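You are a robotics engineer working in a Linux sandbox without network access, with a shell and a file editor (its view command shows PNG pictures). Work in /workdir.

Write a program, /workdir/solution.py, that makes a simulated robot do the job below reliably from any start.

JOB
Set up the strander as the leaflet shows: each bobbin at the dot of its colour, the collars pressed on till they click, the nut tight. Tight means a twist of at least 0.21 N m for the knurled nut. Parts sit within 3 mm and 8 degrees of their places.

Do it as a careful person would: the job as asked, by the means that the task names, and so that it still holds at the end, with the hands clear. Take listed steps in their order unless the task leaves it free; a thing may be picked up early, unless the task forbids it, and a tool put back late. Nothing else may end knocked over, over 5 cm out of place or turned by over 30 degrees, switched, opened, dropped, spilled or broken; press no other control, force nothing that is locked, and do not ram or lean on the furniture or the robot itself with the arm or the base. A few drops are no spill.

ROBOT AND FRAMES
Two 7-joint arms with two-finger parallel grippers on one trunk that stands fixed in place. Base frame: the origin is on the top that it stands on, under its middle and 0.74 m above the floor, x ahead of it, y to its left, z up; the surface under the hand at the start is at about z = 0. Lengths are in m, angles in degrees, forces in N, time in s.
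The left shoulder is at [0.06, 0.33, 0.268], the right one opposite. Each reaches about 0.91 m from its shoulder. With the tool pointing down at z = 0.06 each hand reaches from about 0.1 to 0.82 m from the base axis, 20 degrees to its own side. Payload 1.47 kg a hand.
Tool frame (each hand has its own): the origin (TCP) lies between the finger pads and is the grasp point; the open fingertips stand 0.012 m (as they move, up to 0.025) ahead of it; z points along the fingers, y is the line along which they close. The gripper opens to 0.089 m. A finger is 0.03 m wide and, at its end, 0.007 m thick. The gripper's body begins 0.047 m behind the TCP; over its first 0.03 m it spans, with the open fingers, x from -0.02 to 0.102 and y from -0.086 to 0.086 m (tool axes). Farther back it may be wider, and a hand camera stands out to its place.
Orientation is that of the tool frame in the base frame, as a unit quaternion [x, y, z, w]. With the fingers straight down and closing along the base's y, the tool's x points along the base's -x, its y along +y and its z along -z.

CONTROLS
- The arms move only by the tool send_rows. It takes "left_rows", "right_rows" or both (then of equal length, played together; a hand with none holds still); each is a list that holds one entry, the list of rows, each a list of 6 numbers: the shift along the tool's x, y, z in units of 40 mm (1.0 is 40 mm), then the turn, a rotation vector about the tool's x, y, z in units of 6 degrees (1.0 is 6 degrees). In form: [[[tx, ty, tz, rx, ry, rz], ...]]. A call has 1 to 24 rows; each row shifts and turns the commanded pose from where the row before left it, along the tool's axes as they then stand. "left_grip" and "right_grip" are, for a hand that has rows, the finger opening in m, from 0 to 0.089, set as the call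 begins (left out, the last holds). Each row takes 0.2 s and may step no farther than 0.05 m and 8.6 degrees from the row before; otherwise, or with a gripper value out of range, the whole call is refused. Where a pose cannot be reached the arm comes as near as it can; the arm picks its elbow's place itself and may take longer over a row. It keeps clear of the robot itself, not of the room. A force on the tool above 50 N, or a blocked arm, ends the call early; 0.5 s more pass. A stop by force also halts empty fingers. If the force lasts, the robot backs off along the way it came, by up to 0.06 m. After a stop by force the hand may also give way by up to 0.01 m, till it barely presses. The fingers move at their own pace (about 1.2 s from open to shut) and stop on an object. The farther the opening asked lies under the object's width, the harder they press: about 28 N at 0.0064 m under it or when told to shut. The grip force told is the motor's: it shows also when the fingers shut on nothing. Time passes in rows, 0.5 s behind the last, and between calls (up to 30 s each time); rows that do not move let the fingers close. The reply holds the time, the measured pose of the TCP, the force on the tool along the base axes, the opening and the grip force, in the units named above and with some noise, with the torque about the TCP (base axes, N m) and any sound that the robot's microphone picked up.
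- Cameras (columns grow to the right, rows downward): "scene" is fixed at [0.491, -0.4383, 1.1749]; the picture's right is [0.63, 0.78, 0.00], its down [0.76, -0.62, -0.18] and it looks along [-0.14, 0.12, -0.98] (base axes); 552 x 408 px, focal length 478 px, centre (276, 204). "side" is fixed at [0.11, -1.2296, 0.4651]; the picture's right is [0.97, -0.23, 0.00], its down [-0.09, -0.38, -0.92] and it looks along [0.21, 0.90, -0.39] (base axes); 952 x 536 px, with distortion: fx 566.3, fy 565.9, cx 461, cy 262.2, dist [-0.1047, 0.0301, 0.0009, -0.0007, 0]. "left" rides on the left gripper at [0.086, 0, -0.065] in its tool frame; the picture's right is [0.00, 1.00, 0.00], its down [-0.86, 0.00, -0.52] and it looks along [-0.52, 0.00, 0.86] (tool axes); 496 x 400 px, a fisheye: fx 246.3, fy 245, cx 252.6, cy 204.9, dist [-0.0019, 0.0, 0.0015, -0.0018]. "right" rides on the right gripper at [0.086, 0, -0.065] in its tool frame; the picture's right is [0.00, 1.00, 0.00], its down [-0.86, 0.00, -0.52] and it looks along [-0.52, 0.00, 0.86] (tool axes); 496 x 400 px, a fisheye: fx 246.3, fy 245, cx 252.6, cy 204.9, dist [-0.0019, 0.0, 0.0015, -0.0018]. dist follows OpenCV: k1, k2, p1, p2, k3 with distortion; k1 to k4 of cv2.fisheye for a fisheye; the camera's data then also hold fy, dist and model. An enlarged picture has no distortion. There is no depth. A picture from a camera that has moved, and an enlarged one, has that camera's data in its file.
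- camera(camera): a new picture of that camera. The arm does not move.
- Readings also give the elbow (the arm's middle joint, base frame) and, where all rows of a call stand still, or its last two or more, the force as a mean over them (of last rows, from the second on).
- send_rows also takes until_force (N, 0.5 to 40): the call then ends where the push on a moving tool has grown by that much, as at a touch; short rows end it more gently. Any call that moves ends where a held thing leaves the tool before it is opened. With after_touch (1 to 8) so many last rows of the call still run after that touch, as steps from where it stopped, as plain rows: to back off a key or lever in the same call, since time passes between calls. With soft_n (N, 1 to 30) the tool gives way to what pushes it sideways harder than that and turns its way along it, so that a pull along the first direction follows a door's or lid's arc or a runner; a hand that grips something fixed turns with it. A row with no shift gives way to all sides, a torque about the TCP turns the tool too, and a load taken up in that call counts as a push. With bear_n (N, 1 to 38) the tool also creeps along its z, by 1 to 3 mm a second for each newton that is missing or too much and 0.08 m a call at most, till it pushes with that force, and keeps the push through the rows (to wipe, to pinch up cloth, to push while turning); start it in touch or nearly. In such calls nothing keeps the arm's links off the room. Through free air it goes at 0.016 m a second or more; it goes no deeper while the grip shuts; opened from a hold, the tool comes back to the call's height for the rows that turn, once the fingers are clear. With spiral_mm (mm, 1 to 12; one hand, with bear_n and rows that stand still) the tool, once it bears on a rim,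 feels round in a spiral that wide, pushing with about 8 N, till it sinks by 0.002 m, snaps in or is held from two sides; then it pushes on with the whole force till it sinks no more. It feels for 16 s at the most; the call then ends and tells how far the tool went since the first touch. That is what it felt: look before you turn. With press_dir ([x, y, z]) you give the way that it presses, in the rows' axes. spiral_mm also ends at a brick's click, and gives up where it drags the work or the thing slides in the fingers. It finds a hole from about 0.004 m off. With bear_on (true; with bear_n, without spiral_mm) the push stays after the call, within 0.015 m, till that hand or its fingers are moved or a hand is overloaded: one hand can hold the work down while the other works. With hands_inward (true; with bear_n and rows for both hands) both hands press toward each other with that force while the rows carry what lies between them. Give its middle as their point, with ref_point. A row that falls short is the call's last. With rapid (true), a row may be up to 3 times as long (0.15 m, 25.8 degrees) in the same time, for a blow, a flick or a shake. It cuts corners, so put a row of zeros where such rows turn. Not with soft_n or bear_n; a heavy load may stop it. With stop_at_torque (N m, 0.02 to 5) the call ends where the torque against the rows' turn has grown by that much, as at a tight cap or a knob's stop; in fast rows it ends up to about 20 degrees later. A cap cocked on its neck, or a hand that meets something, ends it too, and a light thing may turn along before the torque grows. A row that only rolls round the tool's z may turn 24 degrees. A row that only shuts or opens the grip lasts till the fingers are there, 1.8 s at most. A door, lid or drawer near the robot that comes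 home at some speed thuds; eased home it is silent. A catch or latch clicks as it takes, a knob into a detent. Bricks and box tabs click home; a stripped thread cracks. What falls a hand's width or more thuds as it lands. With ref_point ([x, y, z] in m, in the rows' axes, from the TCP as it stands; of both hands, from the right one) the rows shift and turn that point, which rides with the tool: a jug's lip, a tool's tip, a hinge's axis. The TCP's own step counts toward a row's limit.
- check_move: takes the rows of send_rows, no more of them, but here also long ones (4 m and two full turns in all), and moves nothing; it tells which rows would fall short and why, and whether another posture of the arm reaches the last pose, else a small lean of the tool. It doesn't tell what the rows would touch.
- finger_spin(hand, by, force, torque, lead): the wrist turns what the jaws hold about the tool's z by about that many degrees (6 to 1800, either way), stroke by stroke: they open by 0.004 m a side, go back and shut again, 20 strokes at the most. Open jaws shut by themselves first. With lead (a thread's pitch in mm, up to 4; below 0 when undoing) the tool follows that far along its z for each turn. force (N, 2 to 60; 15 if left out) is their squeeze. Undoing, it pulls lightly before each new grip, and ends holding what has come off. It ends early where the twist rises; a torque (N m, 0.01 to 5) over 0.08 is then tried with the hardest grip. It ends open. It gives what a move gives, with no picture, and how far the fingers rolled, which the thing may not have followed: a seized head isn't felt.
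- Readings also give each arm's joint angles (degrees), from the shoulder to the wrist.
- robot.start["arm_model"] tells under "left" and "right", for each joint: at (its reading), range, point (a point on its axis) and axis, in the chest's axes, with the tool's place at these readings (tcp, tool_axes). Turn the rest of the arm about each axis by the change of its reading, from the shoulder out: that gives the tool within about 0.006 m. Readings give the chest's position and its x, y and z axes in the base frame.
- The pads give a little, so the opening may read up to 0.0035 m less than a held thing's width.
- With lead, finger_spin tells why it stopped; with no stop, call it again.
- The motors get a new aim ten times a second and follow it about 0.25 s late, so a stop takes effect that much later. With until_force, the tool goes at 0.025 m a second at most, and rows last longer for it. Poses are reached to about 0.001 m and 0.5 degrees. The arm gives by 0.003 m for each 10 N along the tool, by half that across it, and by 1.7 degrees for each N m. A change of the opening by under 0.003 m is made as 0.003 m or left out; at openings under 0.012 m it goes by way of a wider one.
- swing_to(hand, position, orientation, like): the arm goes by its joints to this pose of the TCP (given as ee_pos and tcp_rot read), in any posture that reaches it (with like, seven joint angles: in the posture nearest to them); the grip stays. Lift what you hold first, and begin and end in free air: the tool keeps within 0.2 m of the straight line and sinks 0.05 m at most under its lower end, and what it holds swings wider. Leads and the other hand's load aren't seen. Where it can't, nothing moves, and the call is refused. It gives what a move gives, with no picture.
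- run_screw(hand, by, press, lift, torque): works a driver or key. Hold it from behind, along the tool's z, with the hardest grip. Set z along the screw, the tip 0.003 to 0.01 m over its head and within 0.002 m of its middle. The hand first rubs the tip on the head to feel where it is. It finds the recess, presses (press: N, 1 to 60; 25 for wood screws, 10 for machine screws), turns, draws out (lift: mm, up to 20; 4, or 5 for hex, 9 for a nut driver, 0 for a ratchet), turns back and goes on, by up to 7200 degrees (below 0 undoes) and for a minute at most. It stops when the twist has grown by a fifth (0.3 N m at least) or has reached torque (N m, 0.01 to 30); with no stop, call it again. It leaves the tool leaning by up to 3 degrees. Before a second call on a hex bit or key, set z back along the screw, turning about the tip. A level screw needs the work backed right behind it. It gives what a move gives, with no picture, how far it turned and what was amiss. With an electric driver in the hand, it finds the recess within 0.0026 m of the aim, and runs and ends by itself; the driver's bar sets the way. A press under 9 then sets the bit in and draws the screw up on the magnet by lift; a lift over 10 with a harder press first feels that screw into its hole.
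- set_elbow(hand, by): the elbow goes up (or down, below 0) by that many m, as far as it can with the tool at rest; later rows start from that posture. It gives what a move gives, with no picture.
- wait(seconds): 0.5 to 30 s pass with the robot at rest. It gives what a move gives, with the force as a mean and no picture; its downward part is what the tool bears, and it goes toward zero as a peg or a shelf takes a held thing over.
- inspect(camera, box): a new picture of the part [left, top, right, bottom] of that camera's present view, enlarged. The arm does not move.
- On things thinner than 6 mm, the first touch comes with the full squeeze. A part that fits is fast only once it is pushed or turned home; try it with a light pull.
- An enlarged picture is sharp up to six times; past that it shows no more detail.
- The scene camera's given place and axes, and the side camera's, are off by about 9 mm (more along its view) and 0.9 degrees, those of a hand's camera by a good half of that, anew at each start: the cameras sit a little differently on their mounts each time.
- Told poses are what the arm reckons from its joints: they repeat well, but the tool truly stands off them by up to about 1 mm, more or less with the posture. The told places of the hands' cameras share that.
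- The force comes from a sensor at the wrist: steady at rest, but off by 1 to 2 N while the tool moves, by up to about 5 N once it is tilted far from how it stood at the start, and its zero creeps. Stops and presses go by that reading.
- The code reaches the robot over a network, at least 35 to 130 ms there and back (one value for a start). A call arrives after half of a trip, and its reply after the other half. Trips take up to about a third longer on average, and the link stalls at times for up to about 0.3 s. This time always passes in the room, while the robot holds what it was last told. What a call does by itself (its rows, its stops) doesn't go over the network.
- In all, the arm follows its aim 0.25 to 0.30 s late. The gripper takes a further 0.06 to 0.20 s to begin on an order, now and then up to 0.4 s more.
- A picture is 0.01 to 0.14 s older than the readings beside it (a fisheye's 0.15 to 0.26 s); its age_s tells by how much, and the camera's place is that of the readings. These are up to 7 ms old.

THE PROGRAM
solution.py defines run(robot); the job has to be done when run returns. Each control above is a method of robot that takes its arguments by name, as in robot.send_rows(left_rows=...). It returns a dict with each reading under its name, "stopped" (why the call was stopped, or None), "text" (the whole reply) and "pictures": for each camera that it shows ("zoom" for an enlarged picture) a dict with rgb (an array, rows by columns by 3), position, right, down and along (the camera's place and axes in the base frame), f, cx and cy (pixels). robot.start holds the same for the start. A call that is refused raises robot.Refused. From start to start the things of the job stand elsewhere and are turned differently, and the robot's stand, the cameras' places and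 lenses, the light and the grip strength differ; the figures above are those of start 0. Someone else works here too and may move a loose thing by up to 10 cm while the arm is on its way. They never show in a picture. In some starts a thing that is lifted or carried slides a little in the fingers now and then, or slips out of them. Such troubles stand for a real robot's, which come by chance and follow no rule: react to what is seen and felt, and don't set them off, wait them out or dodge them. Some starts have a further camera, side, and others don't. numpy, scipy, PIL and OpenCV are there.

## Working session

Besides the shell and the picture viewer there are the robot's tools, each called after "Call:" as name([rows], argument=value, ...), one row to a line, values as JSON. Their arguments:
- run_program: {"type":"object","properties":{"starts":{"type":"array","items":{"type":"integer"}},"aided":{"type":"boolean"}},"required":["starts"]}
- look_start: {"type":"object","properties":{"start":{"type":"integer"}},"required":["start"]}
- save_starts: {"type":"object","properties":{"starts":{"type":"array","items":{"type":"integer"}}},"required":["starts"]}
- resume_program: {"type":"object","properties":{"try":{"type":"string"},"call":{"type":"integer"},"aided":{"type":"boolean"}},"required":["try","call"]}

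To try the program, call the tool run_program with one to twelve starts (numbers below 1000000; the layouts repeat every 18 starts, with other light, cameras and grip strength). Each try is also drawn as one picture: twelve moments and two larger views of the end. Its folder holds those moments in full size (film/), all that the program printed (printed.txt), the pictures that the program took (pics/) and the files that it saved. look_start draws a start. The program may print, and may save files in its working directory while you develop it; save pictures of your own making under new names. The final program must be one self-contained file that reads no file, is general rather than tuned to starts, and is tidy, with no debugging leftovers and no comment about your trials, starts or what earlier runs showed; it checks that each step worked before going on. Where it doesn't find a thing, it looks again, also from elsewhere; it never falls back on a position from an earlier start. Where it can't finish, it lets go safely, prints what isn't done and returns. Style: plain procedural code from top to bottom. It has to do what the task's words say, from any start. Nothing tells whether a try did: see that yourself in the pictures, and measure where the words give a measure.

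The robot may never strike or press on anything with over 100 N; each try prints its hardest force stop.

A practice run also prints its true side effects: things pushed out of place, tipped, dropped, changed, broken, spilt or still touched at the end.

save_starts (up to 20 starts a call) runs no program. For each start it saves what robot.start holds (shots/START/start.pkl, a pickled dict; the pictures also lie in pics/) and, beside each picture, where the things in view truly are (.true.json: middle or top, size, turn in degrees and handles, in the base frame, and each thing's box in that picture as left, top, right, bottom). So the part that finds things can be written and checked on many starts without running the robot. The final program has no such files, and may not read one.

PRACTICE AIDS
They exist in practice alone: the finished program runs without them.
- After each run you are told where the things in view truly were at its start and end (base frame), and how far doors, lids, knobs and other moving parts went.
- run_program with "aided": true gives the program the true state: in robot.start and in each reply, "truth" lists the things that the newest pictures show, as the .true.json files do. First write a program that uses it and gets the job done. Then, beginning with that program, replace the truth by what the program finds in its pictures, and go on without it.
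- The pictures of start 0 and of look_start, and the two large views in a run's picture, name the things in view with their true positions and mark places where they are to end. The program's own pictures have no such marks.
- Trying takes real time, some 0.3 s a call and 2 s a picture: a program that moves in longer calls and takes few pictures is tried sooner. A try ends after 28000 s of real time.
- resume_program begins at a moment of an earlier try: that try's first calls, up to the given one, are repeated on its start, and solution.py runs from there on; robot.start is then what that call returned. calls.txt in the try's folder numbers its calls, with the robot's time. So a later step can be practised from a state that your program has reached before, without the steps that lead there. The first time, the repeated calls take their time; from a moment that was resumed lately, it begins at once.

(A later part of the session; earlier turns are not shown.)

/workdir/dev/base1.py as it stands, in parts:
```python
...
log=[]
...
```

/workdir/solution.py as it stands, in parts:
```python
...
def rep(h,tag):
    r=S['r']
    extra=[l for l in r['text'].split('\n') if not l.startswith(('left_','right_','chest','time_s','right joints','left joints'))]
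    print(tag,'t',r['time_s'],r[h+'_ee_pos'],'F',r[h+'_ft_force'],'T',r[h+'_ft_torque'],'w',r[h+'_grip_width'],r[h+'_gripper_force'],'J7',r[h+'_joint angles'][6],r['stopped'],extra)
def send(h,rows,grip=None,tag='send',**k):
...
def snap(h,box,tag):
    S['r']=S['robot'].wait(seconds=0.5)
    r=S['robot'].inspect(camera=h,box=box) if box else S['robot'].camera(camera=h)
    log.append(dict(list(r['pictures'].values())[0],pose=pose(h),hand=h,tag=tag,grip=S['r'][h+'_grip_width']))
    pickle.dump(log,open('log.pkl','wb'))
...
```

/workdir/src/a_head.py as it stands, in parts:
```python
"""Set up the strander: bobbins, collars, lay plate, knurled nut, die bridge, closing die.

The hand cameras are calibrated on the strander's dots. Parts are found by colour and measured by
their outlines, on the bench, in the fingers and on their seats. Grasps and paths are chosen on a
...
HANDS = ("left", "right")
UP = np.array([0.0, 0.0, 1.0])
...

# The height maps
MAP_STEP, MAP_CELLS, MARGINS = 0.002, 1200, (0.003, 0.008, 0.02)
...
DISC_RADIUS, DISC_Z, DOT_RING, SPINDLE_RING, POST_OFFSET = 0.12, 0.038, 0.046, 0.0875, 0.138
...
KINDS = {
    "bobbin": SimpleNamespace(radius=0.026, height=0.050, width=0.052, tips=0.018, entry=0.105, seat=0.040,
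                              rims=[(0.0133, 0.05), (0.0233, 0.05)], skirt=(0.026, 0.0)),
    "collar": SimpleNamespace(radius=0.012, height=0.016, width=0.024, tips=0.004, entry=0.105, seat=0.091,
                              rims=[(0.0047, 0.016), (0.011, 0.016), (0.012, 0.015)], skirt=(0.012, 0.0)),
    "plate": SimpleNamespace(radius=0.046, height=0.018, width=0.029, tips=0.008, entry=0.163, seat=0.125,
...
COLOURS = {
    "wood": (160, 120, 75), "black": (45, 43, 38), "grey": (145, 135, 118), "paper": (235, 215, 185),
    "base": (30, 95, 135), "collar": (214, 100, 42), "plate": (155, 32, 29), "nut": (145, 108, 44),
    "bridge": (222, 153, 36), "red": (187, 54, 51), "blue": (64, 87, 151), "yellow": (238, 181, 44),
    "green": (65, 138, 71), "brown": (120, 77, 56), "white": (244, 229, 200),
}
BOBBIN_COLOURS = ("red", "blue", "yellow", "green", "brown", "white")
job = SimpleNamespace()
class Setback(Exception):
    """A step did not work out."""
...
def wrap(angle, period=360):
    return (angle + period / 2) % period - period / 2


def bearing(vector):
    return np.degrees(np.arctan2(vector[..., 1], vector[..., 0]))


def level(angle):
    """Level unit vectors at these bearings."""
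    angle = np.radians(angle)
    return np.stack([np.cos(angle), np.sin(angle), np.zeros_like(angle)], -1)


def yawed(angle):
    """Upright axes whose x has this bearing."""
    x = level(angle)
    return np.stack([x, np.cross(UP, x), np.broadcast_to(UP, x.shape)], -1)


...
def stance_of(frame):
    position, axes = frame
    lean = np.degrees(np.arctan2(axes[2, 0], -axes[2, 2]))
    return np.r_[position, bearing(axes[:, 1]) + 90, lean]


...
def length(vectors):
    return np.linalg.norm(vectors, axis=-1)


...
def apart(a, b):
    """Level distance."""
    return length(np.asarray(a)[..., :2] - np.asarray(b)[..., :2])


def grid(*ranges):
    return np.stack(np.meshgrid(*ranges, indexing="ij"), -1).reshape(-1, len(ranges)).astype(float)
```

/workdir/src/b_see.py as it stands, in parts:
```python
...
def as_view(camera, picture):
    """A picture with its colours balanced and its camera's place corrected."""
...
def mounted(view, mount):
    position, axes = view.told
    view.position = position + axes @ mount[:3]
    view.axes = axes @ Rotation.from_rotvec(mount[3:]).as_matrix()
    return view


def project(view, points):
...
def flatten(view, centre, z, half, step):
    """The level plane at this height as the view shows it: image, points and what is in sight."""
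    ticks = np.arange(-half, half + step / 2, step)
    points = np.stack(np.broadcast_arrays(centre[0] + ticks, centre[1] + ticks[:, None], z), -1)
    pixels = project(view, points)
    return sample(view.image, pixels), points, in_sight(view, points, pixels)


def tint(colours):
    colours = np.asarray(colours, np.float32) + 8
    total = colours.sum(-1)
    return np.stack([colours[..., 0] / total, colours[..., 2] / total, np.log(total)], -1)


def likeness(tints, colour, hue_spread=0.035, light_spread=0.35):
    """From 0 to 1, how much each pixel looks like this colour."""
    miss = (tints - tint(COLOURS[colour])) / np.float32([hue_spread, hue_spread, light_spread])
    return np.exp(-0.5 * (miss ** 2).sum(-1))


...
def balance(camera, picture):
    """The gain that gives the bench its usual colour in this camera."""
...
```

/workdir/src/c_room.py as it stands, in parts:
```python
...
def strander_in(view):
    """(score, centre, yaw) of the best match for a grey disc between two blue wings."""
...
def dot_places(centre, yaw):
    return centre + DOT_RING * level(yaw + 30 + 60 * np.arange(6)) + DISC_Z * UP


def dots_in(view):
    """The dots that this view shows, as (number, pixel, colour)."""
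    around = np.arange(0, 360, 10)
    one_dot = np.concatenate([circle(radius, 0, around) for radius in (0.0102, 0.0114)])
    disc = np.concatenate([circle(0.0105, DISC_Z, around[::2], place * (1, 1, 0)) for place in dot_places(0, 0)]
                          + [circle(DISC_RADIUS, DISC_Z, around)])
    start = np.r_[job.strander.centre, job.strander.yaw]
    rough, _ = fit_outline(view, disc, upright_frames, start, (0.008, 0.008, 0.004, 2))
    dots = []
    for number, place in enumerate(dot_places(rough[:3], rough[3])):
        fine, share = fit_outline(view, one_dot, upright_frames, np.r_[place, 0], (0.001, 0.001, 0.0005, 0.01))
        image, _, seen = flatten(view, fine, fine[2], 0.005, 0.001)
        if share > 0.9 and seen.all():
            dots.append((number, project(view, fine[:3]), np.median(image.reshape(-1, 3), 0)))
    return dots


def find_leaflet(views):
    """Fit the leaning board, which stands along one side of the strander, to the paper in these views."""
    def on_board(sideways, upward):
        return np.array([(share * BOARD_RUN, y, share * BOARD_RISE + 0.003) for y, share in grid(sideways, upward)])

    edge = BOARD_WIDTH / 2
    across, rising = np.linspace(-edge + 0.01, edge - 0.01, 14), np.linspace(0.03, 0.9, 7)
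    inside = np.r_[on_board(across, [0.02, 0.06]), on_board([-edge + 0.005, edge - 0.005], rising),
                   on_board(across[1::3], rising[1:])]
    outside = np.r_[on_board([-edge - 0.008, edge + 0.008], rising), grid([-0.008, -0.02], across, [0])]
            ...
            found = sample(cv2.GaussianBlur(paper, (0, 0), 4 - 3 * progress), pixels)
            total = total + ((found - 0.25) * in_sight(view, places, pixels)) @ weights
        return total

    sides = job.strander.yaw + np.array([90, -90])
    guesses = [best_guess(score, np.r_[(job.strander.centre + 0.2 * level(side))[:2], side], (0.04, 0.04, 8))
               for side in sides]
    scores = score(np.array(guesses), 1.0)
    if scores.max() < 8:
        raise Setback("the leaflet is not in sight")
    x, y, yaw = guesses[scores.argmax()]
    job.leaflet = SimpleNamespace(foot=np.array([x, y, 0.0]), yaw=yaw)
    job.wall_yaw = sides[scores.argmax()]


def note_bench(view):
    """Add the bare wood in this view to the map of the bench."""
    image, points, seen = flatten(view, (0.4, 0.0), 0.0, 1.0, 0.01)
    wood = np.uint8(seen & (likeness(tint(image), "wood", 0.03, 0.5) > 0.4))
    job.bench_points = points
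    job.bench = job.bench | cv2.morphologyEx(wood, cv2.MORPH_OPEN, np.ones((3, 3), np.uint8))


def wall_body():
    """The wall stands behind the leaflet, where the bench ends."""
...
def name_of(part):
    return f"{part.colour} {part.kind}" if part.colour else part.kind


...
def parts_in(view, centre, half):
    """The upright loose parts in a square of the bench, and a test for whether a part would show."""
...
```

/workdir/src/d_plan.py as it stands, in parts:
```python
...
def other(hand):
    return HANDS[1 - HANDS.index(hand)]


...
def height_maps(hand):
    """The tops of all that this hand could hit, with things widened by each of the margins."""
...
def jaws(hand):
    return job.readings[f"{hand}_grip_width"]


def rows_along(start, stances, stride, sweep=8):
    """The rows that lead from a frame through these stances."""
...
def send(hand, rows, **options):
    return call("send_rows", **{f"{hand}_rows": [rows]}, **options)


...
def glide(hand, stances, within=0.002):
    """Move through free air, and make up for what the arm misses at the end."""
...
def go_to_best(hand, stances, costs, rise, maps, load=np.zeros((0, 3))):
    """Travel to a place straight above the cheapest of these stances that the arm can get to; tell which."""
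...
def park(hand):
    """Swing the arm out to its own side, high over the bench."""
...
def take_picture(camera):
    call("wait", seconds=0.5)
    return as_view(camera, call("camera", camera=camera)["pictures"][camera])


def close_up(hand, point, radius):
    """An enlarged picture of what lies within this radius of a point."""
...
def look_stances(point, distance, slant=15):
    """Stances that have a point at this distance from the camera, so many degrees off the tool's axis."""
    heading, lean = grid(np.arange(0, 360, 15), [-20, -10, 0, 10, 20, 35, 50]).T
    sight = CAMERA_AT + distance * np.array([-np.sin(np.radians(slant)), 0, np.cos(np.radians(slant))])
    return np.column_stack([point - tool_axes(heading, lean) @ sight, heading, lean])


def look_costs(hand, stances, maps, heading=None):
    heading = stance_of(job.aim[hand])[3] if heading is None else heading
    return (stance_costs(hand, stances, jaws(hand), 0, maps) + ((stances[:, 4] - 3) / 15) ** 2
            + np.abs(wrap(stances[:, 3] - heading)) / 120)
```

```bash
cd /workdir && cat > src/e_learn.py <<'EOF'
# ---------------------------------------------------------------- getting to know the bench

def get_bearings():
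    """Find the strander, the leaflet and the wall roughly, turning the hands in place if need be."""
    cameras, pictures = ("scene", *HANDS), job.robot.start["pictures"]
    job.gain = {camera: balance(camera, pictures[camera]) for camera in cameras}
    views = [as_view(camera, pictures[camera]) for camera in cameras]
    for hand in HANDS:
        job.aim[hand] = position, axes = tool(hand)
        job.lens[hand] = lens = as_view(hand, pictures[hand])
        lens.on_tool = (axes.T @ (lens.told[0] - position), axes.T @ lens.told[1])
    for twist in (90, 0, -90, None):
        score, centre, yaw = max(map(strander_in, views), key=lambda match: match[0])
        job.strander = SimpleNamespace(centre=centre, yaw=yaw, shift={})
        if score > 0.17 and find_leaflet(views):
            break
        if twist is None:
            raise Setback("the strander and its leaflet are not in sight")
        for hand in HANDS:
            start = stance_of(job.aim[hand])
            azimuth = bearing(start[:3] - job.shoulder[hand])
            twists = np.linspace(wrap(start[3] - azimuth), twist, 12)
            glide(hand, np.array([[*start[:3], azimuth + step, 0] for step in twists]))
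        views += [take_picture(camera) for camera in cameras]
    for view in views:
        note_bench(view)
    job.wall = wall_body()
    job.overviews = views


def calibrate(hand):
    """Look at the dots from several sides: that tells where they are and how the camera sits on the hand."""
    strander, sightings, first = job.strander, [], not job.strander.shift
    azimuth = bearing(strander.centre - job.shoulder[hand])

    def misses(guess):
        places = dot_places(np.r_[guess[:2], 0], guess[2])
        seen = [(project(mounted(view, guess[3:]), places[number]) - pixel) * length(places[number] - view.position)
                / view.focal[0] / 0.0003 for view, number, pixel, _ in sightings]
        return np.r_[np.ravel(seen), (guess - expected) / leeway]

    for twist, distance, slant, sideways in CALIBRATION_VIEWS:
        maps = height_maps(hand)
        stances = look_stances(strander.centre + DISC_Z * UP, distance, slant)
        stances[:, :3] += sideways * level(stances[:, 3] + 90)
        twists = wrap(stances[:, 3] - azimuth)
        costs = look_costs(hand, stances, maps) + np.abs(twists - twist) / 20
        try:
            go_to_best(hand, stances, costs, 0, maps)
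        except Setback:
            continue
        if not sightings:
            job.overviews.append(take_picture(hand))
            if first:
                _, strander.centre, yaw = strander_in(job.overviews[-1])
                strander.yaw += wrap(yaw - strander.yaw, 180)
            expected = np.r_[strander.centre[:2], strander.yaw, np.zeros(6)]
            leeway = np.r_[(0.02, 0.02, 5) if first else (0.001, 0.001, 0.2), [0.005] * 3, [0.01] * 3]
        view = close_up(hand, strander.centre + DISC_Z * UP, 0.075 if sightings else 0.14)
        sightings += [(view, *dot) for dot in dots_in(view)]
        guess = least_squares(misses, expected, loss="soft_l1", x_scale=leeway).x
        job.mount[hand] = guess[3:]
        if first:
            strander.centre, strander.yaw = np.r_[guess[:2], 0], guess[2]
        strander.shift[hand] = np.r_[guess[:2], 0] - strander.centre
    if len(sightings) < 6:
        raise Setback(f"the {hand} camera does not make out the dots")
    job.dots += [(number, colour) for _, number, _, colour in sightings]


def spindles_by_colour():
    """The number of the spindle beside each colour's dot."""
    misses = np.zeros((6, 6))
    for number, colour in job.dots:
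        misses[:, number] += length((tint([COLOURS[name] for name in BOBBIN_COLOURS]) - tint(colour)) * (1, 1, 0.1))
    counts = np.bincount([number for number, _ in job.dots], minlength=6)
    if np.count_nonzero(counts) < 5:
        raise Setback("the dots' colours cannot be made out")
    return dict(zip(BOBBIN_COLOURS, linear_sum_assignment(misses / np.maximum(counts, 1))[1]))


def look_at(point, hands=HANDS, distance=0.3, heading=None):
    """Look down on a point of the bench and bring the list of loose parts up to date."""
    options = []
    for hand in hands:
        maps, stances = height_maps(hand), np.r_[look_stances(point, distance), look_stances(point, distance + 0.08)]
        costs = look_costs(hand, stances, maps, heading) + (hand in job.parked) + np.repeat([0, 1], len(stances) // 2)
        options.append((costs.min(), hand, stances, costs, maps))
    _, hand, stances, costs, maps = min(options, key=lambda option: option[0])
    park(other(hand))
    go_to_best(hand, stances, costs, 0, maps)
    view = take_picture(hand)
    note_bench(view)
    found, would_show = parts_in(view, point, 0.33)
    job.loose = found + [part for part in job.loose if not would_show(part) and not any(
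        new.kind == part.kind and apart(new.foot, part.foot) < 1.8 * KINDS[part.kind].radius for new in found)]
    return view


def lookouts():
    """Points from which to search the bench, those near the strander first."""
    centre, backward = job.strander.centre, yawed(job.wall_yaw)
    points = centre + grid([-0.4, -0.15, 0.12], [-0.8, -0.52, -0.25, 0, 0.25, 0.52, 0.8], [0]) @ backward.T
    points = points[points[:, 0] > -0.05]
    return points[np.argsort(np.abs(apart(points, centre) - 0.25))]
EOF
python3 - <<'EOF'
p='/workdir/src/a_head.py';s=open(p).read()
s=s.replace('''# The height maps''','''# Views of the dots, as the wrist's twist, distance, slant from the tool's axis and shift sideways
CALIBRATION_VIEWS = ((0, 0.36, 15, 0), (70, 0.24, 0, 0.09), (140, 0.2, 25, 0), (60, 0.33, 35, -0.08),
                     (-60, 0.3, 32, 0.08), (-135, 0.2, 22, 0), (-60, 0.24, 0, -0.09))

# The height maps''')
open(p,'w').write(s)
p='/workdir/src/c_room.py';s=open(p).read()
s=s.replace('''    """Fit the leaning board, which stands along one side of the strander, to the paper in these views."""''','''    """Fit the leaning board, which stands along one side of the strander, to the paper; tell if it fits."""''')
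s=s.replace('''    if scores.max() < 8:
        raise Setback("the leaflet is not in sight")
    x, y, yaw = guesses[scores.argmax()]
    job.leaflet = SimpleNamespace(foot=np.array([x, y, 0.0]), yaw=yaw)
    job.wall_yaw = sides[scores.argmax()]
''','''    x, y, yaw = guesses[scores.argmax()]
    job.leaflet = SimpleNamespace(foot=np.array([x, y, 0.0]), yaw=yaw)
    job.wall_yaw = sides[scores.argmax()]
    return scores.max() > 8
''')
open(p,'w').write(s)
EOF
cat > dev/hooks.py <<'EOF'


# ================================================================ practice hooks (never in the final file)
import pickle as _pk, time as _tm, traceback as _tb
_L = {'views': [], 'truth': {}}
_t0 = _tm.time()
def _say(*a):
    with open('trace.txt', 'a') as f: print('%6.1f' % job.readings.get('time_s', 0), *a, file=f)
np.set_printoptions(precision=4, suppress=True, linewidth=200)
_call = call
def call(control, **k):
    r = _call(control, **k)
    if 'pictures' in r and r['pictures']:
        cam = k.get('camera')
        _L['views'].append(dict(camera=cam, picture=list(r['pictures'].values())[0], truth=r.get('truth'), mount=dict(job.mount), gain=job.gain,
            tool=tool(cam) if cam in HANDS else None, jaws=jaws(cam) if cam in HANDS else None, by=[f.name for f in _tb.extract_stack()[-6:-1]],
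            state=_pk.dumps({n: getattr(job, n, None) for n in ('strander', 'leaflet', 'wall_yaw', 'seated', 'loose')})))
        _say('  picture', len(_L['views']) - 1, control, cam)
    elif control != 'wait':
        h = k.get('hand') or ('left' if 'left_rows' in k else 'right')
        extra = [l[:150] for l in r['text'].split('\n') if l and not l.startswith(('left_', 'right_', 'chest', 'time_s', 'right joints', 'left joints', 'truth'))]
        _say('  ', control[:5], h[0], len(k[h + '_rows'][0]) if h + '_rows' in k else '', {a: (np.round(b, 3).tolist()) for a, b in k.items() if 'rows' not in a and a != 'hand'} or '', stance_of(tool(h)), 'F', r[h + '_ft_force'], 'w', jaws(h),
             'J', np.round(r[h + '_joint angles']).astype(int).tolist(), extra or '')
    return r
_in_reach = in_reach
def in_reach(hand, stances):
    ok = _in_reach(hand, stances)
    if not ok:
        marks = np.unique(np.linspace(0, len(stances) - 2, 20).astype(int))
        rows = rows_along(job.aim[hand], [*stances[marks], stances[-1]], 1.0, 180)
        _say('NOT IN REACH', hand, stances[-1], len(rows), job.robot.check_move(**{f"{hand}_rows": [rows]})["text"][:300].replace('\n', ' '))
    return ok
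def _trace(name, show=lambda a, r: ''):
    f = globals().get(name)
    if f is None: return
    def g(*a, **k):
        try:
            r = f(*a, **k)
        except Setback as e:
            _say('SETBACK in', name, e); raise
        _say(name, show(a, r))
        return r
    globals()[name] = g
_trace('calibrate', lambda a, r: (a[0], job.strander.centre, job.strander.yaw, job.strander.shift[a[0]], job.mount[a[0]][:3] * 1000, np.degrees(job.mount[a[0]][3:]), len(job.dots)))
_trace('dots_in', lambda a, r: [d[0] for d in r])
_trace('park', lambda a, r: a[0])
_trace('look_at', lambda a, r: (a[0], [(name_of(p), p.foot[:2].round(3).tolist()) for p in job.loose] if len(job.loose) < 0 else len(job.loose)))
_trace('fit_outline', lambda a, r: (r[0], round(r[1], 2))) if 0 else None
exec(open('/workdir/dev/hooks2.py').read()) if 0 else None
_run = run
def run(robot):
    try:
        _run(robot)
    except Exception:
        print(_tb.format_exc()[-1500:])
    finally:
        _pk.dump(_L, open('log.pkl', 'wb'))
        print('real %.0f s, robot %.0f s' % (_tm.time() - _t0, job.readings.get('time_s', 0)))
EOF
cat > dev/z_survey.py <<'EOF'
def run(robot):
    job.__dict__.update(robot=robot, readings=dict(robot.start), gain={}, mount={hand: np.zeros(6) for hand in HANDS}, aim={}, lens={},
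                        parked=set(), seated=[], loose=[], dots=[], bench=0)
    chest = np.array(robot.start["chest position"])
    job.shoulder = {hand: chest + robot.start["arm_model"][hand]["point"][0] for hand in HANDS}
    get_bearings()
    for hand in sorted(HANDS, key=lambda hand: apart(job.shoulder[hand], job.strander.centre)):
        park(other(hand))
        calibrate(hand)
    print(job.strander.centre, job.strander.yaw, job.strander.shift, spindles_by_colour())
    for point in lookouts()[:9]:
        try: look_at(point, distance=0.36)
        except Setback as e: _say('skip', point, e)
    print(len(job.loose))
EOF
cat > dev/build.sh <<'EOF'
#!/bin/bash
# usage: build.sh out file... ; joins with two blank lines
out=$1; shift
python3 - "$out" "$@" <<'PY'
import sys
open(sys.argv[1],'w').write('\n\n\n'.join(open(f).read().strip('\n') for f in sys.argv[2:])+'\n')
compile(open(sys.argv[1]).read(),sys.argv[1],'exec')
PY
EOF
chmod +x dev/build.sh; dev/build.sh solution.py src/[a-e]_*.py dev/z_survey.py dev/hooks.py && wc solution.py
```

```text
  948  5293 44942 solution.py
```

Call:
run_program(starts=[0], aided=true)

```text
start 0: the program ran to its end; ended at 232 s after 136 calls; force stops 0; side effects: none; picture: runs/011_start0/film.png
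truly, at the start (base frame, m): red core bobbin middle [0.435, -0.111, 0.025], turned 43.0 degrees; blue core bobbin middle [0.182, -0.038, 0.025], turned 56.0 degrees; yellow core bobbin middle [0.331, 0.079, 0.025], turned -159.0 degrees; green core bobbin middle [0.543, 0.009, 0.025], turned 21.0 degrees; brown core bobbin middle [0.223, 0.085, 0.025], turned 39.0 degrees; white core bobbin middle [0.271, -0.008, 0.025], turned -79.0 degrees; lay plate middle [0.458, -0.696, 0.009], turned -98.0 degrees; die bridge middle [0.148, -0.581, 0.008], turned -54.0 degrees; closing die middle [0.45, -0.46, 0.011], turned 164.0 degrees; locking collar middle [0.235, -0.374, 0.008], turned 63.0 degrees; locking collar middle [0.422, -0.407, 0.008], turned -20.0 degrees; locking collar middle [0.406, -0.518, 0.008], turned -179.0 degrees; locking collar middle [0.282, -0.501, 0.008], turned 165.0 degrees; locking collar middle [0.347, -0.452, 0.008], turned -177.0 degrees; locking collar middle [0.445, -0.564, 0.008], turned -126.0 degrees; knurled nut middle [0.61, -0.556, 0.011], turned 39.0 degrees
truly, at the end (base frame, m): red core bobbin middle [0.435, -0.111, 0.025], turned 43.0 degrees; blue core bobbin middle [0.182, -0.038, 0.025], turned 56.0 degrees; yellow core bobbin middle [0.331, 0.079, 0.025], turned -159.0 degrees; green core bobbin middle [0.543, 0.009, 0.025], turned 21.0 degrees; brown core bobbin middle [0.223, 0.085, 0.025], turned 39.0 degrees; white core bobbin middle [0.271, -0.008, 0.025], turned -79.0 degrees; lay plate middle [0.458, -0.696, 0.009], turned -98.0 degrees; die bridge middle [0.148, -0.581, 0.008], turned -54.0 degrees; closing die middle [0.45, -0.46, 0.011], turned 164.0 degrees; locking collar middle [0.235, -0.374, 0.008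], turned 63.0 degrees; locking collar middle [0.422, -0.407, 0.008], turned -20.0 degrees; locking collar middle [0.406, -0.518, 0.008], turned -179.0 degrees; locking collar middle [0.282, -0.501, 0.008], turned 165.0 degrees; locking collar middle [0.347, -0.452, 0.008], turned -177.0 degrees; locking collar middle [0.445, -0.564, 0.008], turned -126.0 degrees; knurled nut middle [0.61, -0.556, 0.011], turned 39.0 degrees
[ 0.3254 -0.2505  0.    ] 90.06013583053591 {'right': array([0., 0., 0.]), 'left': array([-0.001 ,  0.0004,  0.    ])} {'red': np.int64(1), 'blue': np.int64(2), 'yellow': np.int64(3), 'green': np.int64(4), 'brown': np.int64(5), 'white': np.int64(0)}
14
real 145 s, robot 232 s
```

```bash
cd /workdir && cut -c1-230 runs/011_start0/trace.txt | grep -v "picture" | awk 'NR<=400' | sed 's/   */ /g' | head -110
```

```text
 7.2 send_ l 24 [ 0.4913 0.4515 0.3723 -58.4099 0.3118] F [0.3, 0.1, 0.3] w 0.0889 J [7, -6, -21, 99, -2, 86, -73] 
 12.7 send_ l 24 [ 0.1357 0.7462 0.3604 68.8104 0.0298] F [0.3, -0.1, 0.0] w 0.0889 J [-26, -16, -46, 106, -11, 85, -1] 
 14.3 send_ l 5 [ 0.0578 0.7493 0.3579 90.324 0.0804] F [0.1, 0.1, 0.1] w 0.0889 J [-34, -18, -47, 107, -13, 85, 12] 
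 15.1 send_ l 1 [ 0.0594 0.7493 0.3598 89.8374 -0.2435] F [-0.1, -0.2, 0.5] w 0.0889 J [-34, -18, -48, 107, -13, 86, 11] 
 15.1 park left
 20.6 send_ r 24 [ 0.3102 -0.2867 0.3477 -19.6971 -0.0541] F [0.2, -0.1, 0.2] w 0.0889 J [4, -44, 4, 133, 2, 90, 27] 
 22.4 send_ r 6 [ 0.3029 -0.2534 0.3218 15.0606 -0.0451] F [0.3, -0.1, 0.2] w 0.0889 J [16, -45, 1, 138, 1, 86, 2] 
 25.0 dots_in [0, 1, 2, 3, 4, 5]
 29.2 send_ r 12 [ 0.2342 -0.3349 0.2237 90.081 0.3239] F [0.5, -0.5, -0.2] w 0.0889 J [31, -73, -22, 162, -21, 90, -66] 
 30.1 send_ r 1 [ 0.2344 -0.3352 0.2139 90. 0.1621] F [0.3, -0.2, 0.0] w 0.0889 J [30, -74, -22, 164, -21, 88, -66] 
 31.1 dots_in [0, 1, 2, 3, 5]
 35.1 send_ r 10 [ 0.3276 -0.2501 0.162 149.9823 0.2213] F [-0.1, 0.4, 0.0] w 0.0889 J [62, -46, -43, 157, -33, 65, -105] 
 35.9 send_ r 1 [ 0.327 -0.2503 0.1555 149.8716 0.0808] F [0.3, -0.3, 0.1] w 0.0889 J [62, -46, -44, 158, -34, 63, -105] 
 37.0 dots_in [0, 1, 2, 5]
 39.0 send_ r 1 [ 0.3273 -0.2512 0.1637 149.8716 0.1106] F [0.1, -0.4, 0.4] w 0.0889 J [62, -47, -43, 157, -33, 65, -106] 
 42.3 send_ r 13 [ 0.4294 -0.1713 0.2441 75.0464 0.0698] F [0.1, 0.0, 0.0] w 0.0889 J [60, -16, -34, 128, -10, 66, -44] 
 43.3 dots_in [0, 1, 4]
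 49.2 send_ r 20 [ 0.4336 -0.2456 0.2282 -45.178 0.2557] F [0.6, 0.1, -0.2] w 0.0889 J [37, -18, -22, 134, -8, 63, 65] 
 50.3 dots_in [2, 3, 4, 5]
 54.5 send_ r 12 [ 0.3307 -0.2415 0.1659 239.7454 -0.1417] F [0.2, -0.1, 0.6] w 0.0889 J [24, -34, -6, 158, -4, 56, 142] 
 55.3 send_ r 1 [ 0.3305 -0.2405 0.1595 239.9021 -0.0993] F [0.1, -0.4, 0.3] w 0.0889 J [24, -33, -6, 159, -4, 54, 142] 
 56.4 dots_in [0, 1, 2, 3, 4]
 61.0 send_ r 13 [ 0.2008 -0.2531 0.2138 -45.0283 0.2555] F [0.4, -0.3, 0.0] w 0.0889 J [45, -74, -11, 166, -11, 87, 88] 
 62.1 dots_in [0, 1, 2, 3, 4]
 62.1 calibrate ('right', array([ 0.3254, -0.2505, 0. ]), np.float64(90.06013583053591), array([0., 0., 0.]), array([-1.2006, -1.6098, 0.4943]), array([0.044 , 0.2462, 0.1456]), 32)
 68.8 send_ r 24 [ 0.3026 -0.5099 0.2985 -69.7965 -0.1311] F [0.0, -0.1, 0.1] w 0.0889 J [29, -55, -42, 134, -34, 92, 70] 
 73.4 send_ r 20 [ 0.0587 -0.7493 0.361 269.8379 0.1621] F [0.4, -0.1, 0.1] w 0.0889 J [14, -58, -57, 102, -50, 110, 43] 
 73.4 park right
 79.0 send_ l 24 [ 0.4114 0.6474 0.3465 44.056 2.7031] F [-0.3, 0.0, 0.4] w 0.0889 J [-12, -4, -28, 102, -2, 79, 4] 
 84.4 send_ l 24 [ 0.5845 0.2579 0.3325 -3.7954 5.7414] F [-0.4, -0.1, 0.5] w 0.0889 J [11, 5, -4, 95, 0, 74, 4] 
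 89.9 send_ l 24 [ 0.373 -0.1663 0.3216 -52.1799 9.235 ] F [-0.4, -0.2, 0.0] w 0.0889 J [40, 15, 21, 87, -7, 70, 10] 
 91.5 send_ l 5 [ 0.3024 -0.2146 0.3193 -60.0033 9.9902] F [-0.4, 0.0, 0.3] w 0.0889 J [46, 16, 25, 85, -9, 70, 11] 
 92.3 send_ l 1 [ 0.3044 -0.2136 0.3173 -60.0033 9.9902] F [-0.4, -0.3, 0.3] w 0.0889 J [45, 16, 25, 86, -8, 69, 11] 
 94.6 dots_in [0, 1, 2, 3, 4, 5]
 98.5 send_ l 10 [ 0.2393 -0.1605 0.224 -0.1148 -0.2293] F [-0.5, -0.1, 0.1] w 0.0889 J [51, 11, 20, 105, -4, 65, 73] 
 99.3 send_ l 1 [ 0.2392 -0.1605 0.2132 -0.2294 -0.2294] F [-0.2, -0.3, 0.4] w 0.0889 J [51, 11, 20, 106, -4, 63, 73] 
 100.4 dots_in [0, 1, 4, 5]
 105.4 send_ l 12 [ 0.325 -0.2522 0.161 74.7248 -0.1821] F [-0.2, -0.1, 0.4] w 0.0889 J [63, 37, 4, 76, -2, 67, 142] 
 106.2 send_ l 1 [ 0.3249 -0.252 0.1556 74.7248 -0.1821] F [0.0, -0.2, -0.1] w 0.0889 J [63, 37, 4, 77, -2, 66, 142] 
 107.3 dots_in [0, 1, 3, 4, 5]
 110.2 send_ l 1 [ 0.3249 -0.252 0.1617 74.7248 -0.1821] F [-0.1, -0.1, 0.1] w 0.0889 J [63, 37, 4, 76, -2, 67, 142] 
 114.4 send_ l 18 [ 0.3084 -0.3332 0.2663 -30.2808 20.1825] F [-0.2, -0.3, 0.1] w 0.0889 J [64, 38, 16, 63, -26, 67, 52] 
 115.5 dots_in [2, 3, 4, 5]
 120.6 send_ l 15 [ 0.3933 -0.294 0.2416 239.7155 20.1307] F [-0.5, -0.1, 0.3] w 0.0889 J [36, 50, 41, 56, -14, 72, -55] 
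 121.6 dots_in [1, 2, 3, 4]
 126.2 send_ l 13 [ 0.3356 -0.2533 0.1661 164.9395 -0.015 ] F [0.2, -0.4, 0.3] w 0.0889 J [35, 47, 48, 72, -34, 75, -113] 
 127.0 send_ l 1 [ 0.336 -0.2536 0.1591 164.9394 -0.03 ] F [0.1, -0.5, 0.4] w 0.0889 J [35, 48, 47, 72, -34, 74, -113] 
 128.1 dots_in [0, 1, 2, 3, 5]
 132.7 send_ l 13 [ 0.2913 -0.1307 0.2134 239.7456 -0. ] F [-0.2, -0.1, 0.5] w 0.0889 J [22, 13, 45, 108, -10, 63, -49] 
 133.8 dots_in [0, 1, 2, 5]
 133.8 calibrate ('left', array([ 0.3254, -0.2505, 0. ]), np.float64(90.06013583053591), array([-0.001 , 0.0004, 0. ]), array([ 0.424 , 6.7562, -10.7879]), array([-0.6901, -0.0314, 0.4387]), 64)
 133.8 park right
 136.0 send_ l 1 [ 0.2911 -0.1308 0.2216 239.7457 0.0571] F [0.2, -0.1, 0.2] w 0.0889 J [22, 12, 45, 107, -10, 64, -50] 
 138.8 send_ l 11 [ 0.4338 -0.0026 0.283 239.7456 -0. ] F [-0.1, 0.0, 0.2] w 0.0889 J [6, 5, 37, 103, -3, 73, -76] 
 139.9 look_at (array([0.4366, 0.0035, 0. ]), 5)
 146.0 send_ l 24 [ 0.5099 0.4529 0.3194 -29.0729 -0.0246] F [-0.1, -0.4, 0.5] w 0.0889 J [-21, -2, 6, 105, 0, 78, -45] 
 151.4 send_ l 24 [ 0.1724 0.7449 0.3556 65.918 0.0962] F [0.1, 0.1, 0.2] w 0.0889 J [-54, -10, -19, 106, -3, 83, -6] 
 153.4 send_ l 7 [ 0.0627 0.7509 0.3639 89.6757 0.2433] F [0.0, 0.0, 0.3] w 0.0889 J [-61, -12, -25, 106, -5, 85, 5] 
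 154.2 send_ l 1 [ 0.06 0.7492 0.3592 90.1616 -0.2428] F [0.0, -0.3, 0.4] w 0.0889 J [-61, -12, -26, 107, -6, 84, 5] 
 154.2 park left
 159.7 send_ r 24 [ 0.4534 -0.5029 0.2858 269.9188 0.243 ] F [0.2, -0.5, -0.3] w 0.0889 J [58, -32, -67, 116, -30, 80, 92] 
 160.6 send_ r 1 [ 0.4534 -0.5029 0.2831 269.919 0.081 ] F [0.2, -0.2, 0.0] w 0.0889 J [58, -32, -67, 116, -30, 80, 92] 
 161.6 look_at (array([ 0.4541, -0.4962, 0. ]), 12)
 161.6 park left
 166.3 send_ r 17 [ 0.1832 -0.512 0.283 269.919 0.162 ] F [0.1, -0.3, -0.4] w 0.0889 J [14, -76, -35, 145, -36, 105, 84] 
 167.3 look_at (array([ 0.1842, -0.5056, 0. ]), 14)
 167.3 park left
 173.6 send_ r 24 [ 0.3234 -0.1929 0.2827 -60.5706 0.099 ] F [0.0, -0.3, -0.3] w 0.0889 J [53, -39, -20, 140, -12, 78, 101] 
 176.8 send_ r 13 [ 0.1706 -0.0107 0.2826 -44.6668 0.2555] F [0.1, -0.3, -0.2] w 0.0889 J [71, -27, 0, 134, 0, 74, 116] 
 177.8 look_at (array([ 0.1668, -0.0059, 0. ]), 15)
 177.8 park left
 182.6 send_ r 17 [ 0.1793 -0.261 0.2826 -44.7728 0.2555] F [0.0, -0.2, -0.2] w 0.0889 J [58, -76, -12, 154, -12, 101, 98] 
 183.6 look_at (array([ 0.1755, -0.2557, 0. ]), 16)
 183.6 park left
 188.1 send_ r 16 [ 0.4499 -0.2509 0.2826 -44.7727 0.1059] F [0.1, -0.2, -0.3] w 0.0889 J [71, -26, -50, 123, -20, 75, 74] 
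 189.2 look_at (array([ 0.4453, -0.2463, 0. ]), 13)
 189.2 park left
 195.3 send_ r 24 [ 0.4515 0.1422 0.2804 14.3957 7.8645] F [0.1, -0.7, 0.3] w 0.0889 J [84, 28, -43, 81, 15, 72, 27] 
 197.3 send_ r 7 [ 0.3889 0.2523 0.2793 30.1284 10.0726] F [0.4, -0.4, 0.1] w 0.0889 J [83, 38, -35, 64, 16, 75, 23] 
 198.4 look_at (array([0.4272, 0.2734, 0. ]), 13)
 198.4 park left
 204.3 send_ r 24 [ 0.5764 -0.1469 0.2842 30.1925 5.843 ] F [0.2, -0.3, -0.3] w 0.0889 J [61, 13, -47, 98, 12, 68, -19] 
 209.7 send_ r 24 [ 0.5639 -0.5468 0.284 30.2684 1.89 ] F [0.5, -0.2, -0.3] w 0.0889 J [24, 22, -59, 91, 21, 77, -67] 
 213.1 send_ r 14 [ 0.4697 -0.7621 0.285 30.2694 -0.3918] F [0.3, -0.2, 0.2] w 0.0889 J [-10, 34, -55, 74, 27, 85, -92] 
 213.9 send_ r 1 [ 0.4702 -0.7618 0.2824 29.6563 0.1401] F [-0.1, -0.3, 0.0] w 0.0889 J [-10, 34, -54, 74, 28, 85, -92] 
 215.0 look_at (array([ 0.4635, -0.766 , 0. ]), 14)
 215.0 park left
 215.0 NOT IN REACH right [ 0.1465 0.2233 0.2797 75. 10. ] 21 right hand would fall short: row 19, 20, 21 (row 19: the arm would meet the other arm; short by 0.015 m and 1.0 degrees; no clear posture reaches the last pose
 215.0 NOT IN REACH right [ 0.1573 0.2219 0.2797 90. 10. ] 21 right hand would fall short: row 20, 21 (row 20: the arm would meet the other arm; short by 0.046 m and 3.0 degrees; no clear posture reaches the last pose fro
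 221.6 send_ r 24 [ 0.6179 -0.3277 0.2864 18.1879 -3.9379] F [0.3, -0.7, -0.3] w 0.0889 J [42, 29, -57, 81, 22, 86, -32] 
 227.0 send_ r 24 [ 0.4424 0.1077 0.2821 6.0872 -7.8076] F [0.2, -0.2, 0.1] w 0.0889 J [77, 35, -48, 69, 29, 93, 27] 
 230.4 send_ r 14 [ 0.218 0.2656 0.2808 0. -10.3266] F [0.1, -0.5, 0.0] w 0.0889 J [96, 40, -44, 61, 35, 94, 59] 
 231.2 send_ r 1 [ 0.2137 0.2636 0.2786 0. -10.2125] F [0.3, -0.6, -0.3] w 0.0889 J [97, 39, -44, 63, 35, 93, 59] 
 232.2 look_at (array([0.1573, 0.2639, 0. ]), 14)
```

```bash
cd /workdir && cat > dev/lib.py <<'EOF'
import pickle,json,glob,sys,time,os
exec(''.join(open(f).read()+'\n' for f in sorted(glob.glob('/workdir/src/*.py'))))
np.set_printoptions(precision=4, suppress=True, linewidth=200)
job.shoulder={'left':np.array([.06,.33,.268]),'right':np.array([.06,-.33,.268])}
def load(run):
    return pickle.load(open(glob.glob(f'/workdir/runs/{run}*')[0]+'/log.pkl','rb'))['views']
def restore(v,mount=None):
    job.gain=v['gain'];job.mount=mount or v['mount'];job.__dict__.update(pickle.loads(v['state']))
    return as_view(v['camera'],v['picture'])
def save(name,ims,cols,scale=1):
    ims=[cv2.resize(np.uint8(np.clip(i,0,255)),None,fx=scale,fy=scale,interpolation=cv2.INTER_AREA if scale<1 else cv2.INTER_CUBIC) for i in ims]
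    h=max(i.shape[0] for i in ims);w=max(i.shape[1] for i in ims)
    ims=[np.pad(i,((0,h-i.shape[0]),(0,w-i.shape[1]),(0,0))) for i in ims]
    while len(ims)%cols: ims.append(0*ims[0])
    cv2.imwrite('/workdir/pics/'+name,np.vstack([np.hstack(ims[k:k+cols]) for k in range(0,len(ims),cols)])[...,::-1])
EOF
cat > dev/t2.py <<'EOF'
exec(open('/workdir/dev/lib.py').read())
V=load('011');ims=[]
for i,v in enumerate(V):
    if 'look_at' not in v['by']: continue
    view=restore(v);found,ws=parts_in(view,view.position+0.1*view.axes[:,2],0.33)
    im=view.image.copy();msg=''
    for p in found:
        px=project(view,p.foot+KINDS[p.kind].height*UP);cv2.putText(im,(p.colour or p.kind)[:3],tuple(np.int32(px)),0,.45,(0,255,0),1)
        m=min([apart(t['centre'],p.foot) for t in v['truth'] if t['name'].split()[-1]==p.kind and (not p.colour or t['name'].startswith(p.colour))]+[9])
        msg+=f' {(p.colour or p.kind)[:3]}:{m*1000:.1f}'
    print(i,msg);ims.append(im)
save('m.png',ims,3)
EOF
python3 dev/t2.py
```

```text
16  red:0.5 yel:1.2 gre:1.7 bro:140.7 whi:1.2
17  col:4.1 col:4.1 col:2.7 col:3.6 col:7.1 nut:2.0 die:1.6
18  bri:3.1 col:2.2 col:4.1 col:2.8 col:3.3 col:3.7 col:4.4 die:4.5
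19  blu:1.5 yel:1.0 bro:1.0 whi:1.0
20  red:0.6 bro:308.2 whi:0.5 col:1.8
21  red:1.4 gre:1.4 bro:331.0 col:3.1 col:6.0 die:1.5
22  gre:2.0 die:407.9
23  col:3.6 col:3.2 col:5.6 die:1.0
24  blu:2.1 yel:2.0 bro:2.6 whi:2.6
```

View /workdir/pics/m.png

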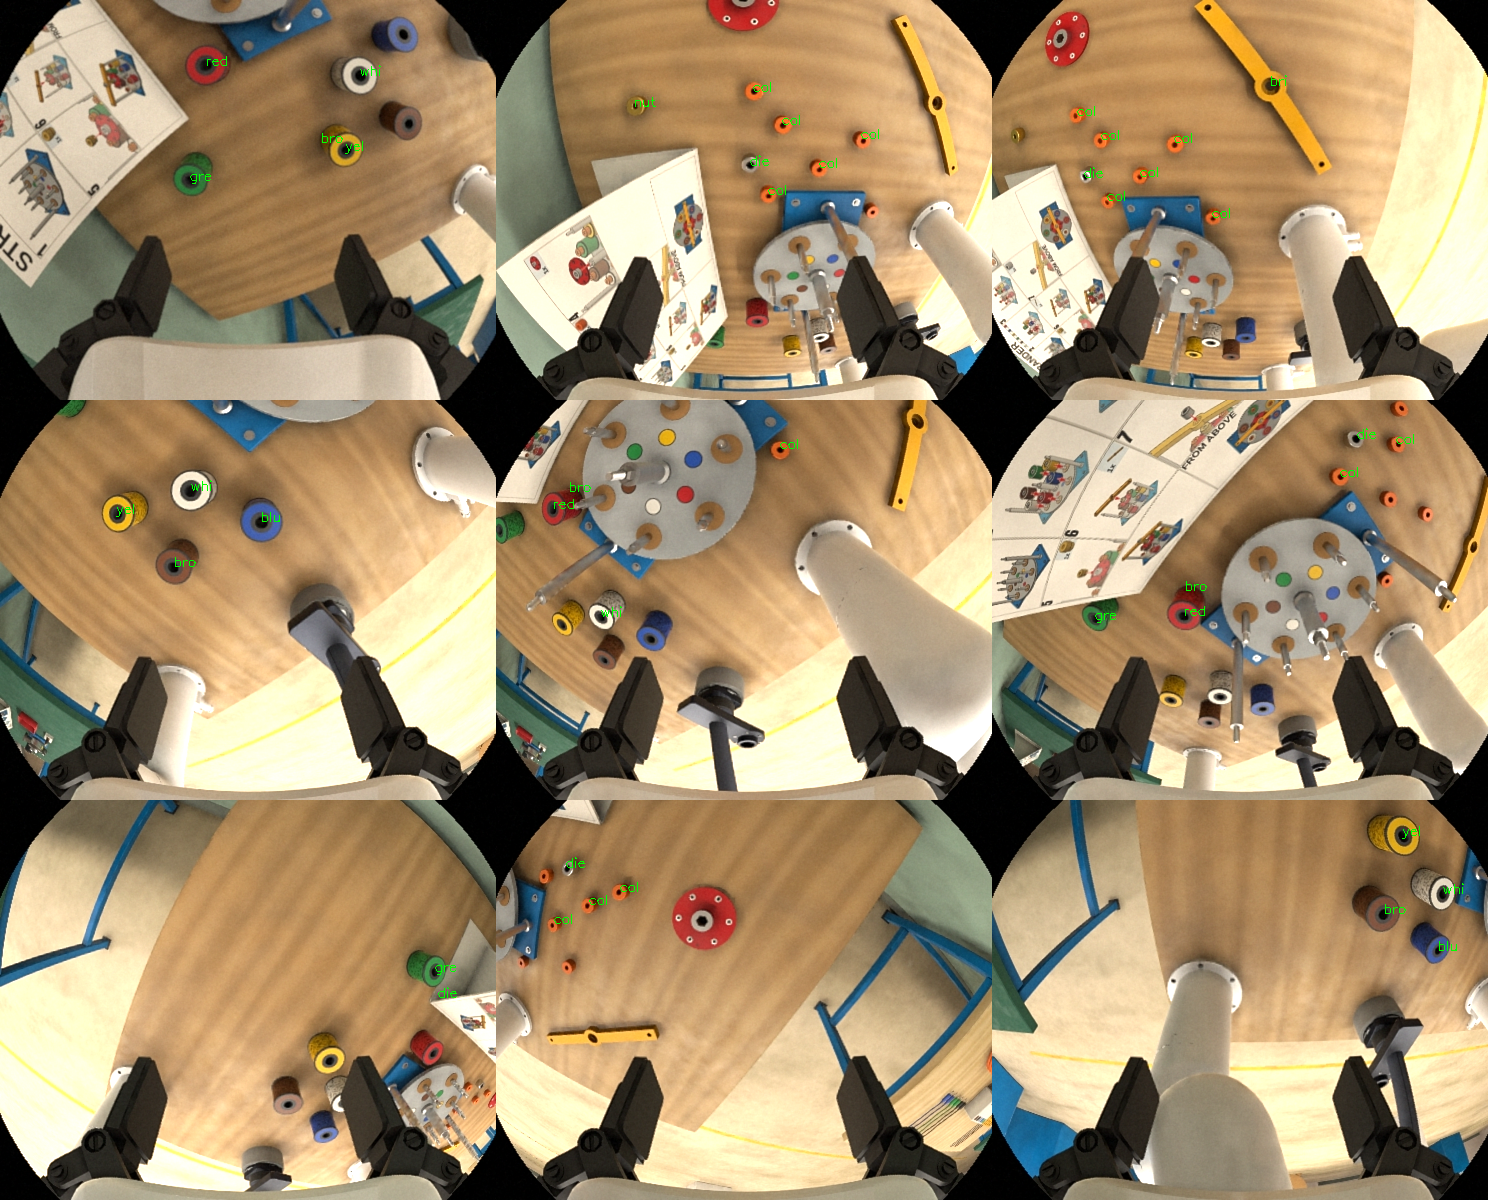

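```bash
cd /workdir && cat > dev/t3.py <<'EOF'
exec(open('/workdir/dev/lib.py').read())
V=load('011')
for i,v in enumerate(V):
    if 'look_at' not in v['by']: continue
    view=restore(v);msg=''
    for t in v['truth']:
        k=t['name'].split()[-1];z={'plate':.005}.get(k,KINDS[k].height);c=np.array(t['centre'])
        im,pts,seen=flatten(view,c,z,.05,.001)
        r=apart(pts,c);a,b={'bobbin':(.015,.022),'plate':(.02,.042),'bridge':(.014,.019)}.get(k,(.0065,.0105))
        m=(r>a)&(r<b)
        if seen[m].all() and (k!='collar' or 'col' not in msg):
            nm=t['name'].split()[0] if k=='bobbin' else k
            col=np.median(im[m],0);msg+=f' {nm}{col.astype(int).tolist()}{likeness(tint(col),{"die":"grey"}.get(nm,nm)):.1f}'
            if k=='bobbin': msg+=str(np.median(im[r<.011],0).astype(int).tolist())
    print(i,view.camera,msg.replace(', ',','))
print(job.gain)
EOF
python3 dev/t3.py; cat dev/col.py | tail -32
```

```text
16 left  red[170,43,41]0.7[43,41,37] blue[100,112,159]0.0[63,61,58] yellow[215,163,40]1.0[45,43,38] green[50,118,57]0.8[41,40,37] brown[121,87,70]0.4[57,54,49] white[222,207,184]1.0[50,48,44]
17 right  bridge[282,207,88]0.1 die[165,146,125]0.9 collar[260,153,105]0.0 nut[141,110,42]1.0
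18 right  bridge[242,167,33]0.9 die[196,180,163]0.7 collar[222,108,49]0.8
19 right  blue[71,97,172]0.9[55,54,49] yellow[244,186,33]0.8[54,52,44] brown[133,84,61]1.0[58,56,53] white[258,242,215]1.0[54,53,49]
20 right  red[179,51,47]1.0[54,50,47] white[263,248,221]1.0[53,51,46] collar[210,95,35]0.9
21 right  red[193,64,61]0.6[52,49,45] green[61,126,66]1.0[48,49,43] bridge[256,193,91]0.0 die[153,139,121]1.0 collar[233,134,82]0.0
22 right  green[70,147,77]1.0[51,50,46]
23 right  plate[181,49,45]0.2 die[144,129,113]1.0 collar[209,136,100]0.0
24 right  blue[74,92,153]0.7[54,53,51] brown[124,83,63]0.9[53,51,48] white[234,220,196]1.0[49,47,44]
{'scene': array([1.0641, 1.0352, 0.9711], dtype=float32), 'left': array([1.3393, 1.3416, 1.3115], dtype=float32), 'right': array([1.3086, 1.3129, 1.2973], dtype=float32)}
ring={'bobbin':(.013,.022,.010),'collar':(.006,.010,.004),'die':(.007,.0105,.005),'nut':(.006,.012,.004),'plate':(.02,.03,.006)}
out={}
for d in sorted(glob.glob('shots/*')):
    s=pickle.load(open(d+'/start.pkl','rb'))
    for cam in ('left','right'):
        pic=s['pictures'][cam];T=json.load(open(f'{d}/pics/000_{cam}.true.json'))['things']
        im,p=rect(pic,pic['position'][:2]+[.1,0],0,.2,.004)
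        px=im.reshape(-1,3).astype(float);px=px[(px[:,0]>1.15*px[:,1])&(px[:,1]>1.15*px[:,2])&(px[:,0]>40)]
        wood=np.median(px,0);out.setdefault('rawwood',[]).append(wood)
        for t in T:
            k=t['name'].split()[-1]
            if np.hypot(*(np.array(t['centre'][:2])-pic['position'][:2]))>0.3:continue
            if k=='bridge':
                im,p=rect(pic,np.array(t['centre'][:2])+0.06*np.array([np.cos(np.radians(t['yaw'])),np.sin(np.radians(t['yaw']))]),.015,.004,.001)
                if im.min()>0: out.setdefault(k,[]).append(np.median(im.reshape(-1,3),0)/wood)
                continue
            r0,r1,rh=ring[k];z=t['foot_top_z'][1] if k!='plate' else .005
            im,p=rect(pic,t['centre'],z,.05,.001)
            if p[...,1].max()>255 or p.min()<0 or p[...,0].max()>495:continue
            a=np.arange(-50,51)*.001;R=np.hypot(*np.meshgrid(a,a))
            g=cv2.filter2D(im.max(2).astype(np.float32),-1,((R<rh)/(R<rh).sum()-((R>rh*1.3)&(R<rh*2))/((R>rh*1.3)&(R<rh*2)).sum()).astype(np.float32))
            g[R>.009]=1e9;j,i=np.unravel_index(g.argmin(),g.shape)
            R=np.hypot(*np.meshgrid(a-a[i],a-a[j]))
            n=t['name'].split()[0] if k=='bobbin' else k
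            out.setdefault(n,[]).append(np.median(im[(R>r0)&(R<r1)],0)/wood)
            out.setdefault(k+'_hole',[]).append(np.median(im[R<rh*.6],0)/wood)
            if k=='plate': out.setdefault('hub',[]).append(np.median(im[(R>.009)&(R<.013)],0)/wood)
W=np.array([160,120,75.])
for k,v in out.items():
    v=np.array(v)*(1 if k=='rawwood' else W)
    c=v/v.sum(1,keepdims=True)
    print(f'{k:12s}',len(v),'med',np.median(v,0).round(),'sum',np.percentile(v.sum(1),[0,5,95,100]).round(),'r',np.percentile(c[:,0],[0,5,95,100]).round(2),'b',np.percentile(c[:,2],[0,5,95,100]).round(2))
```

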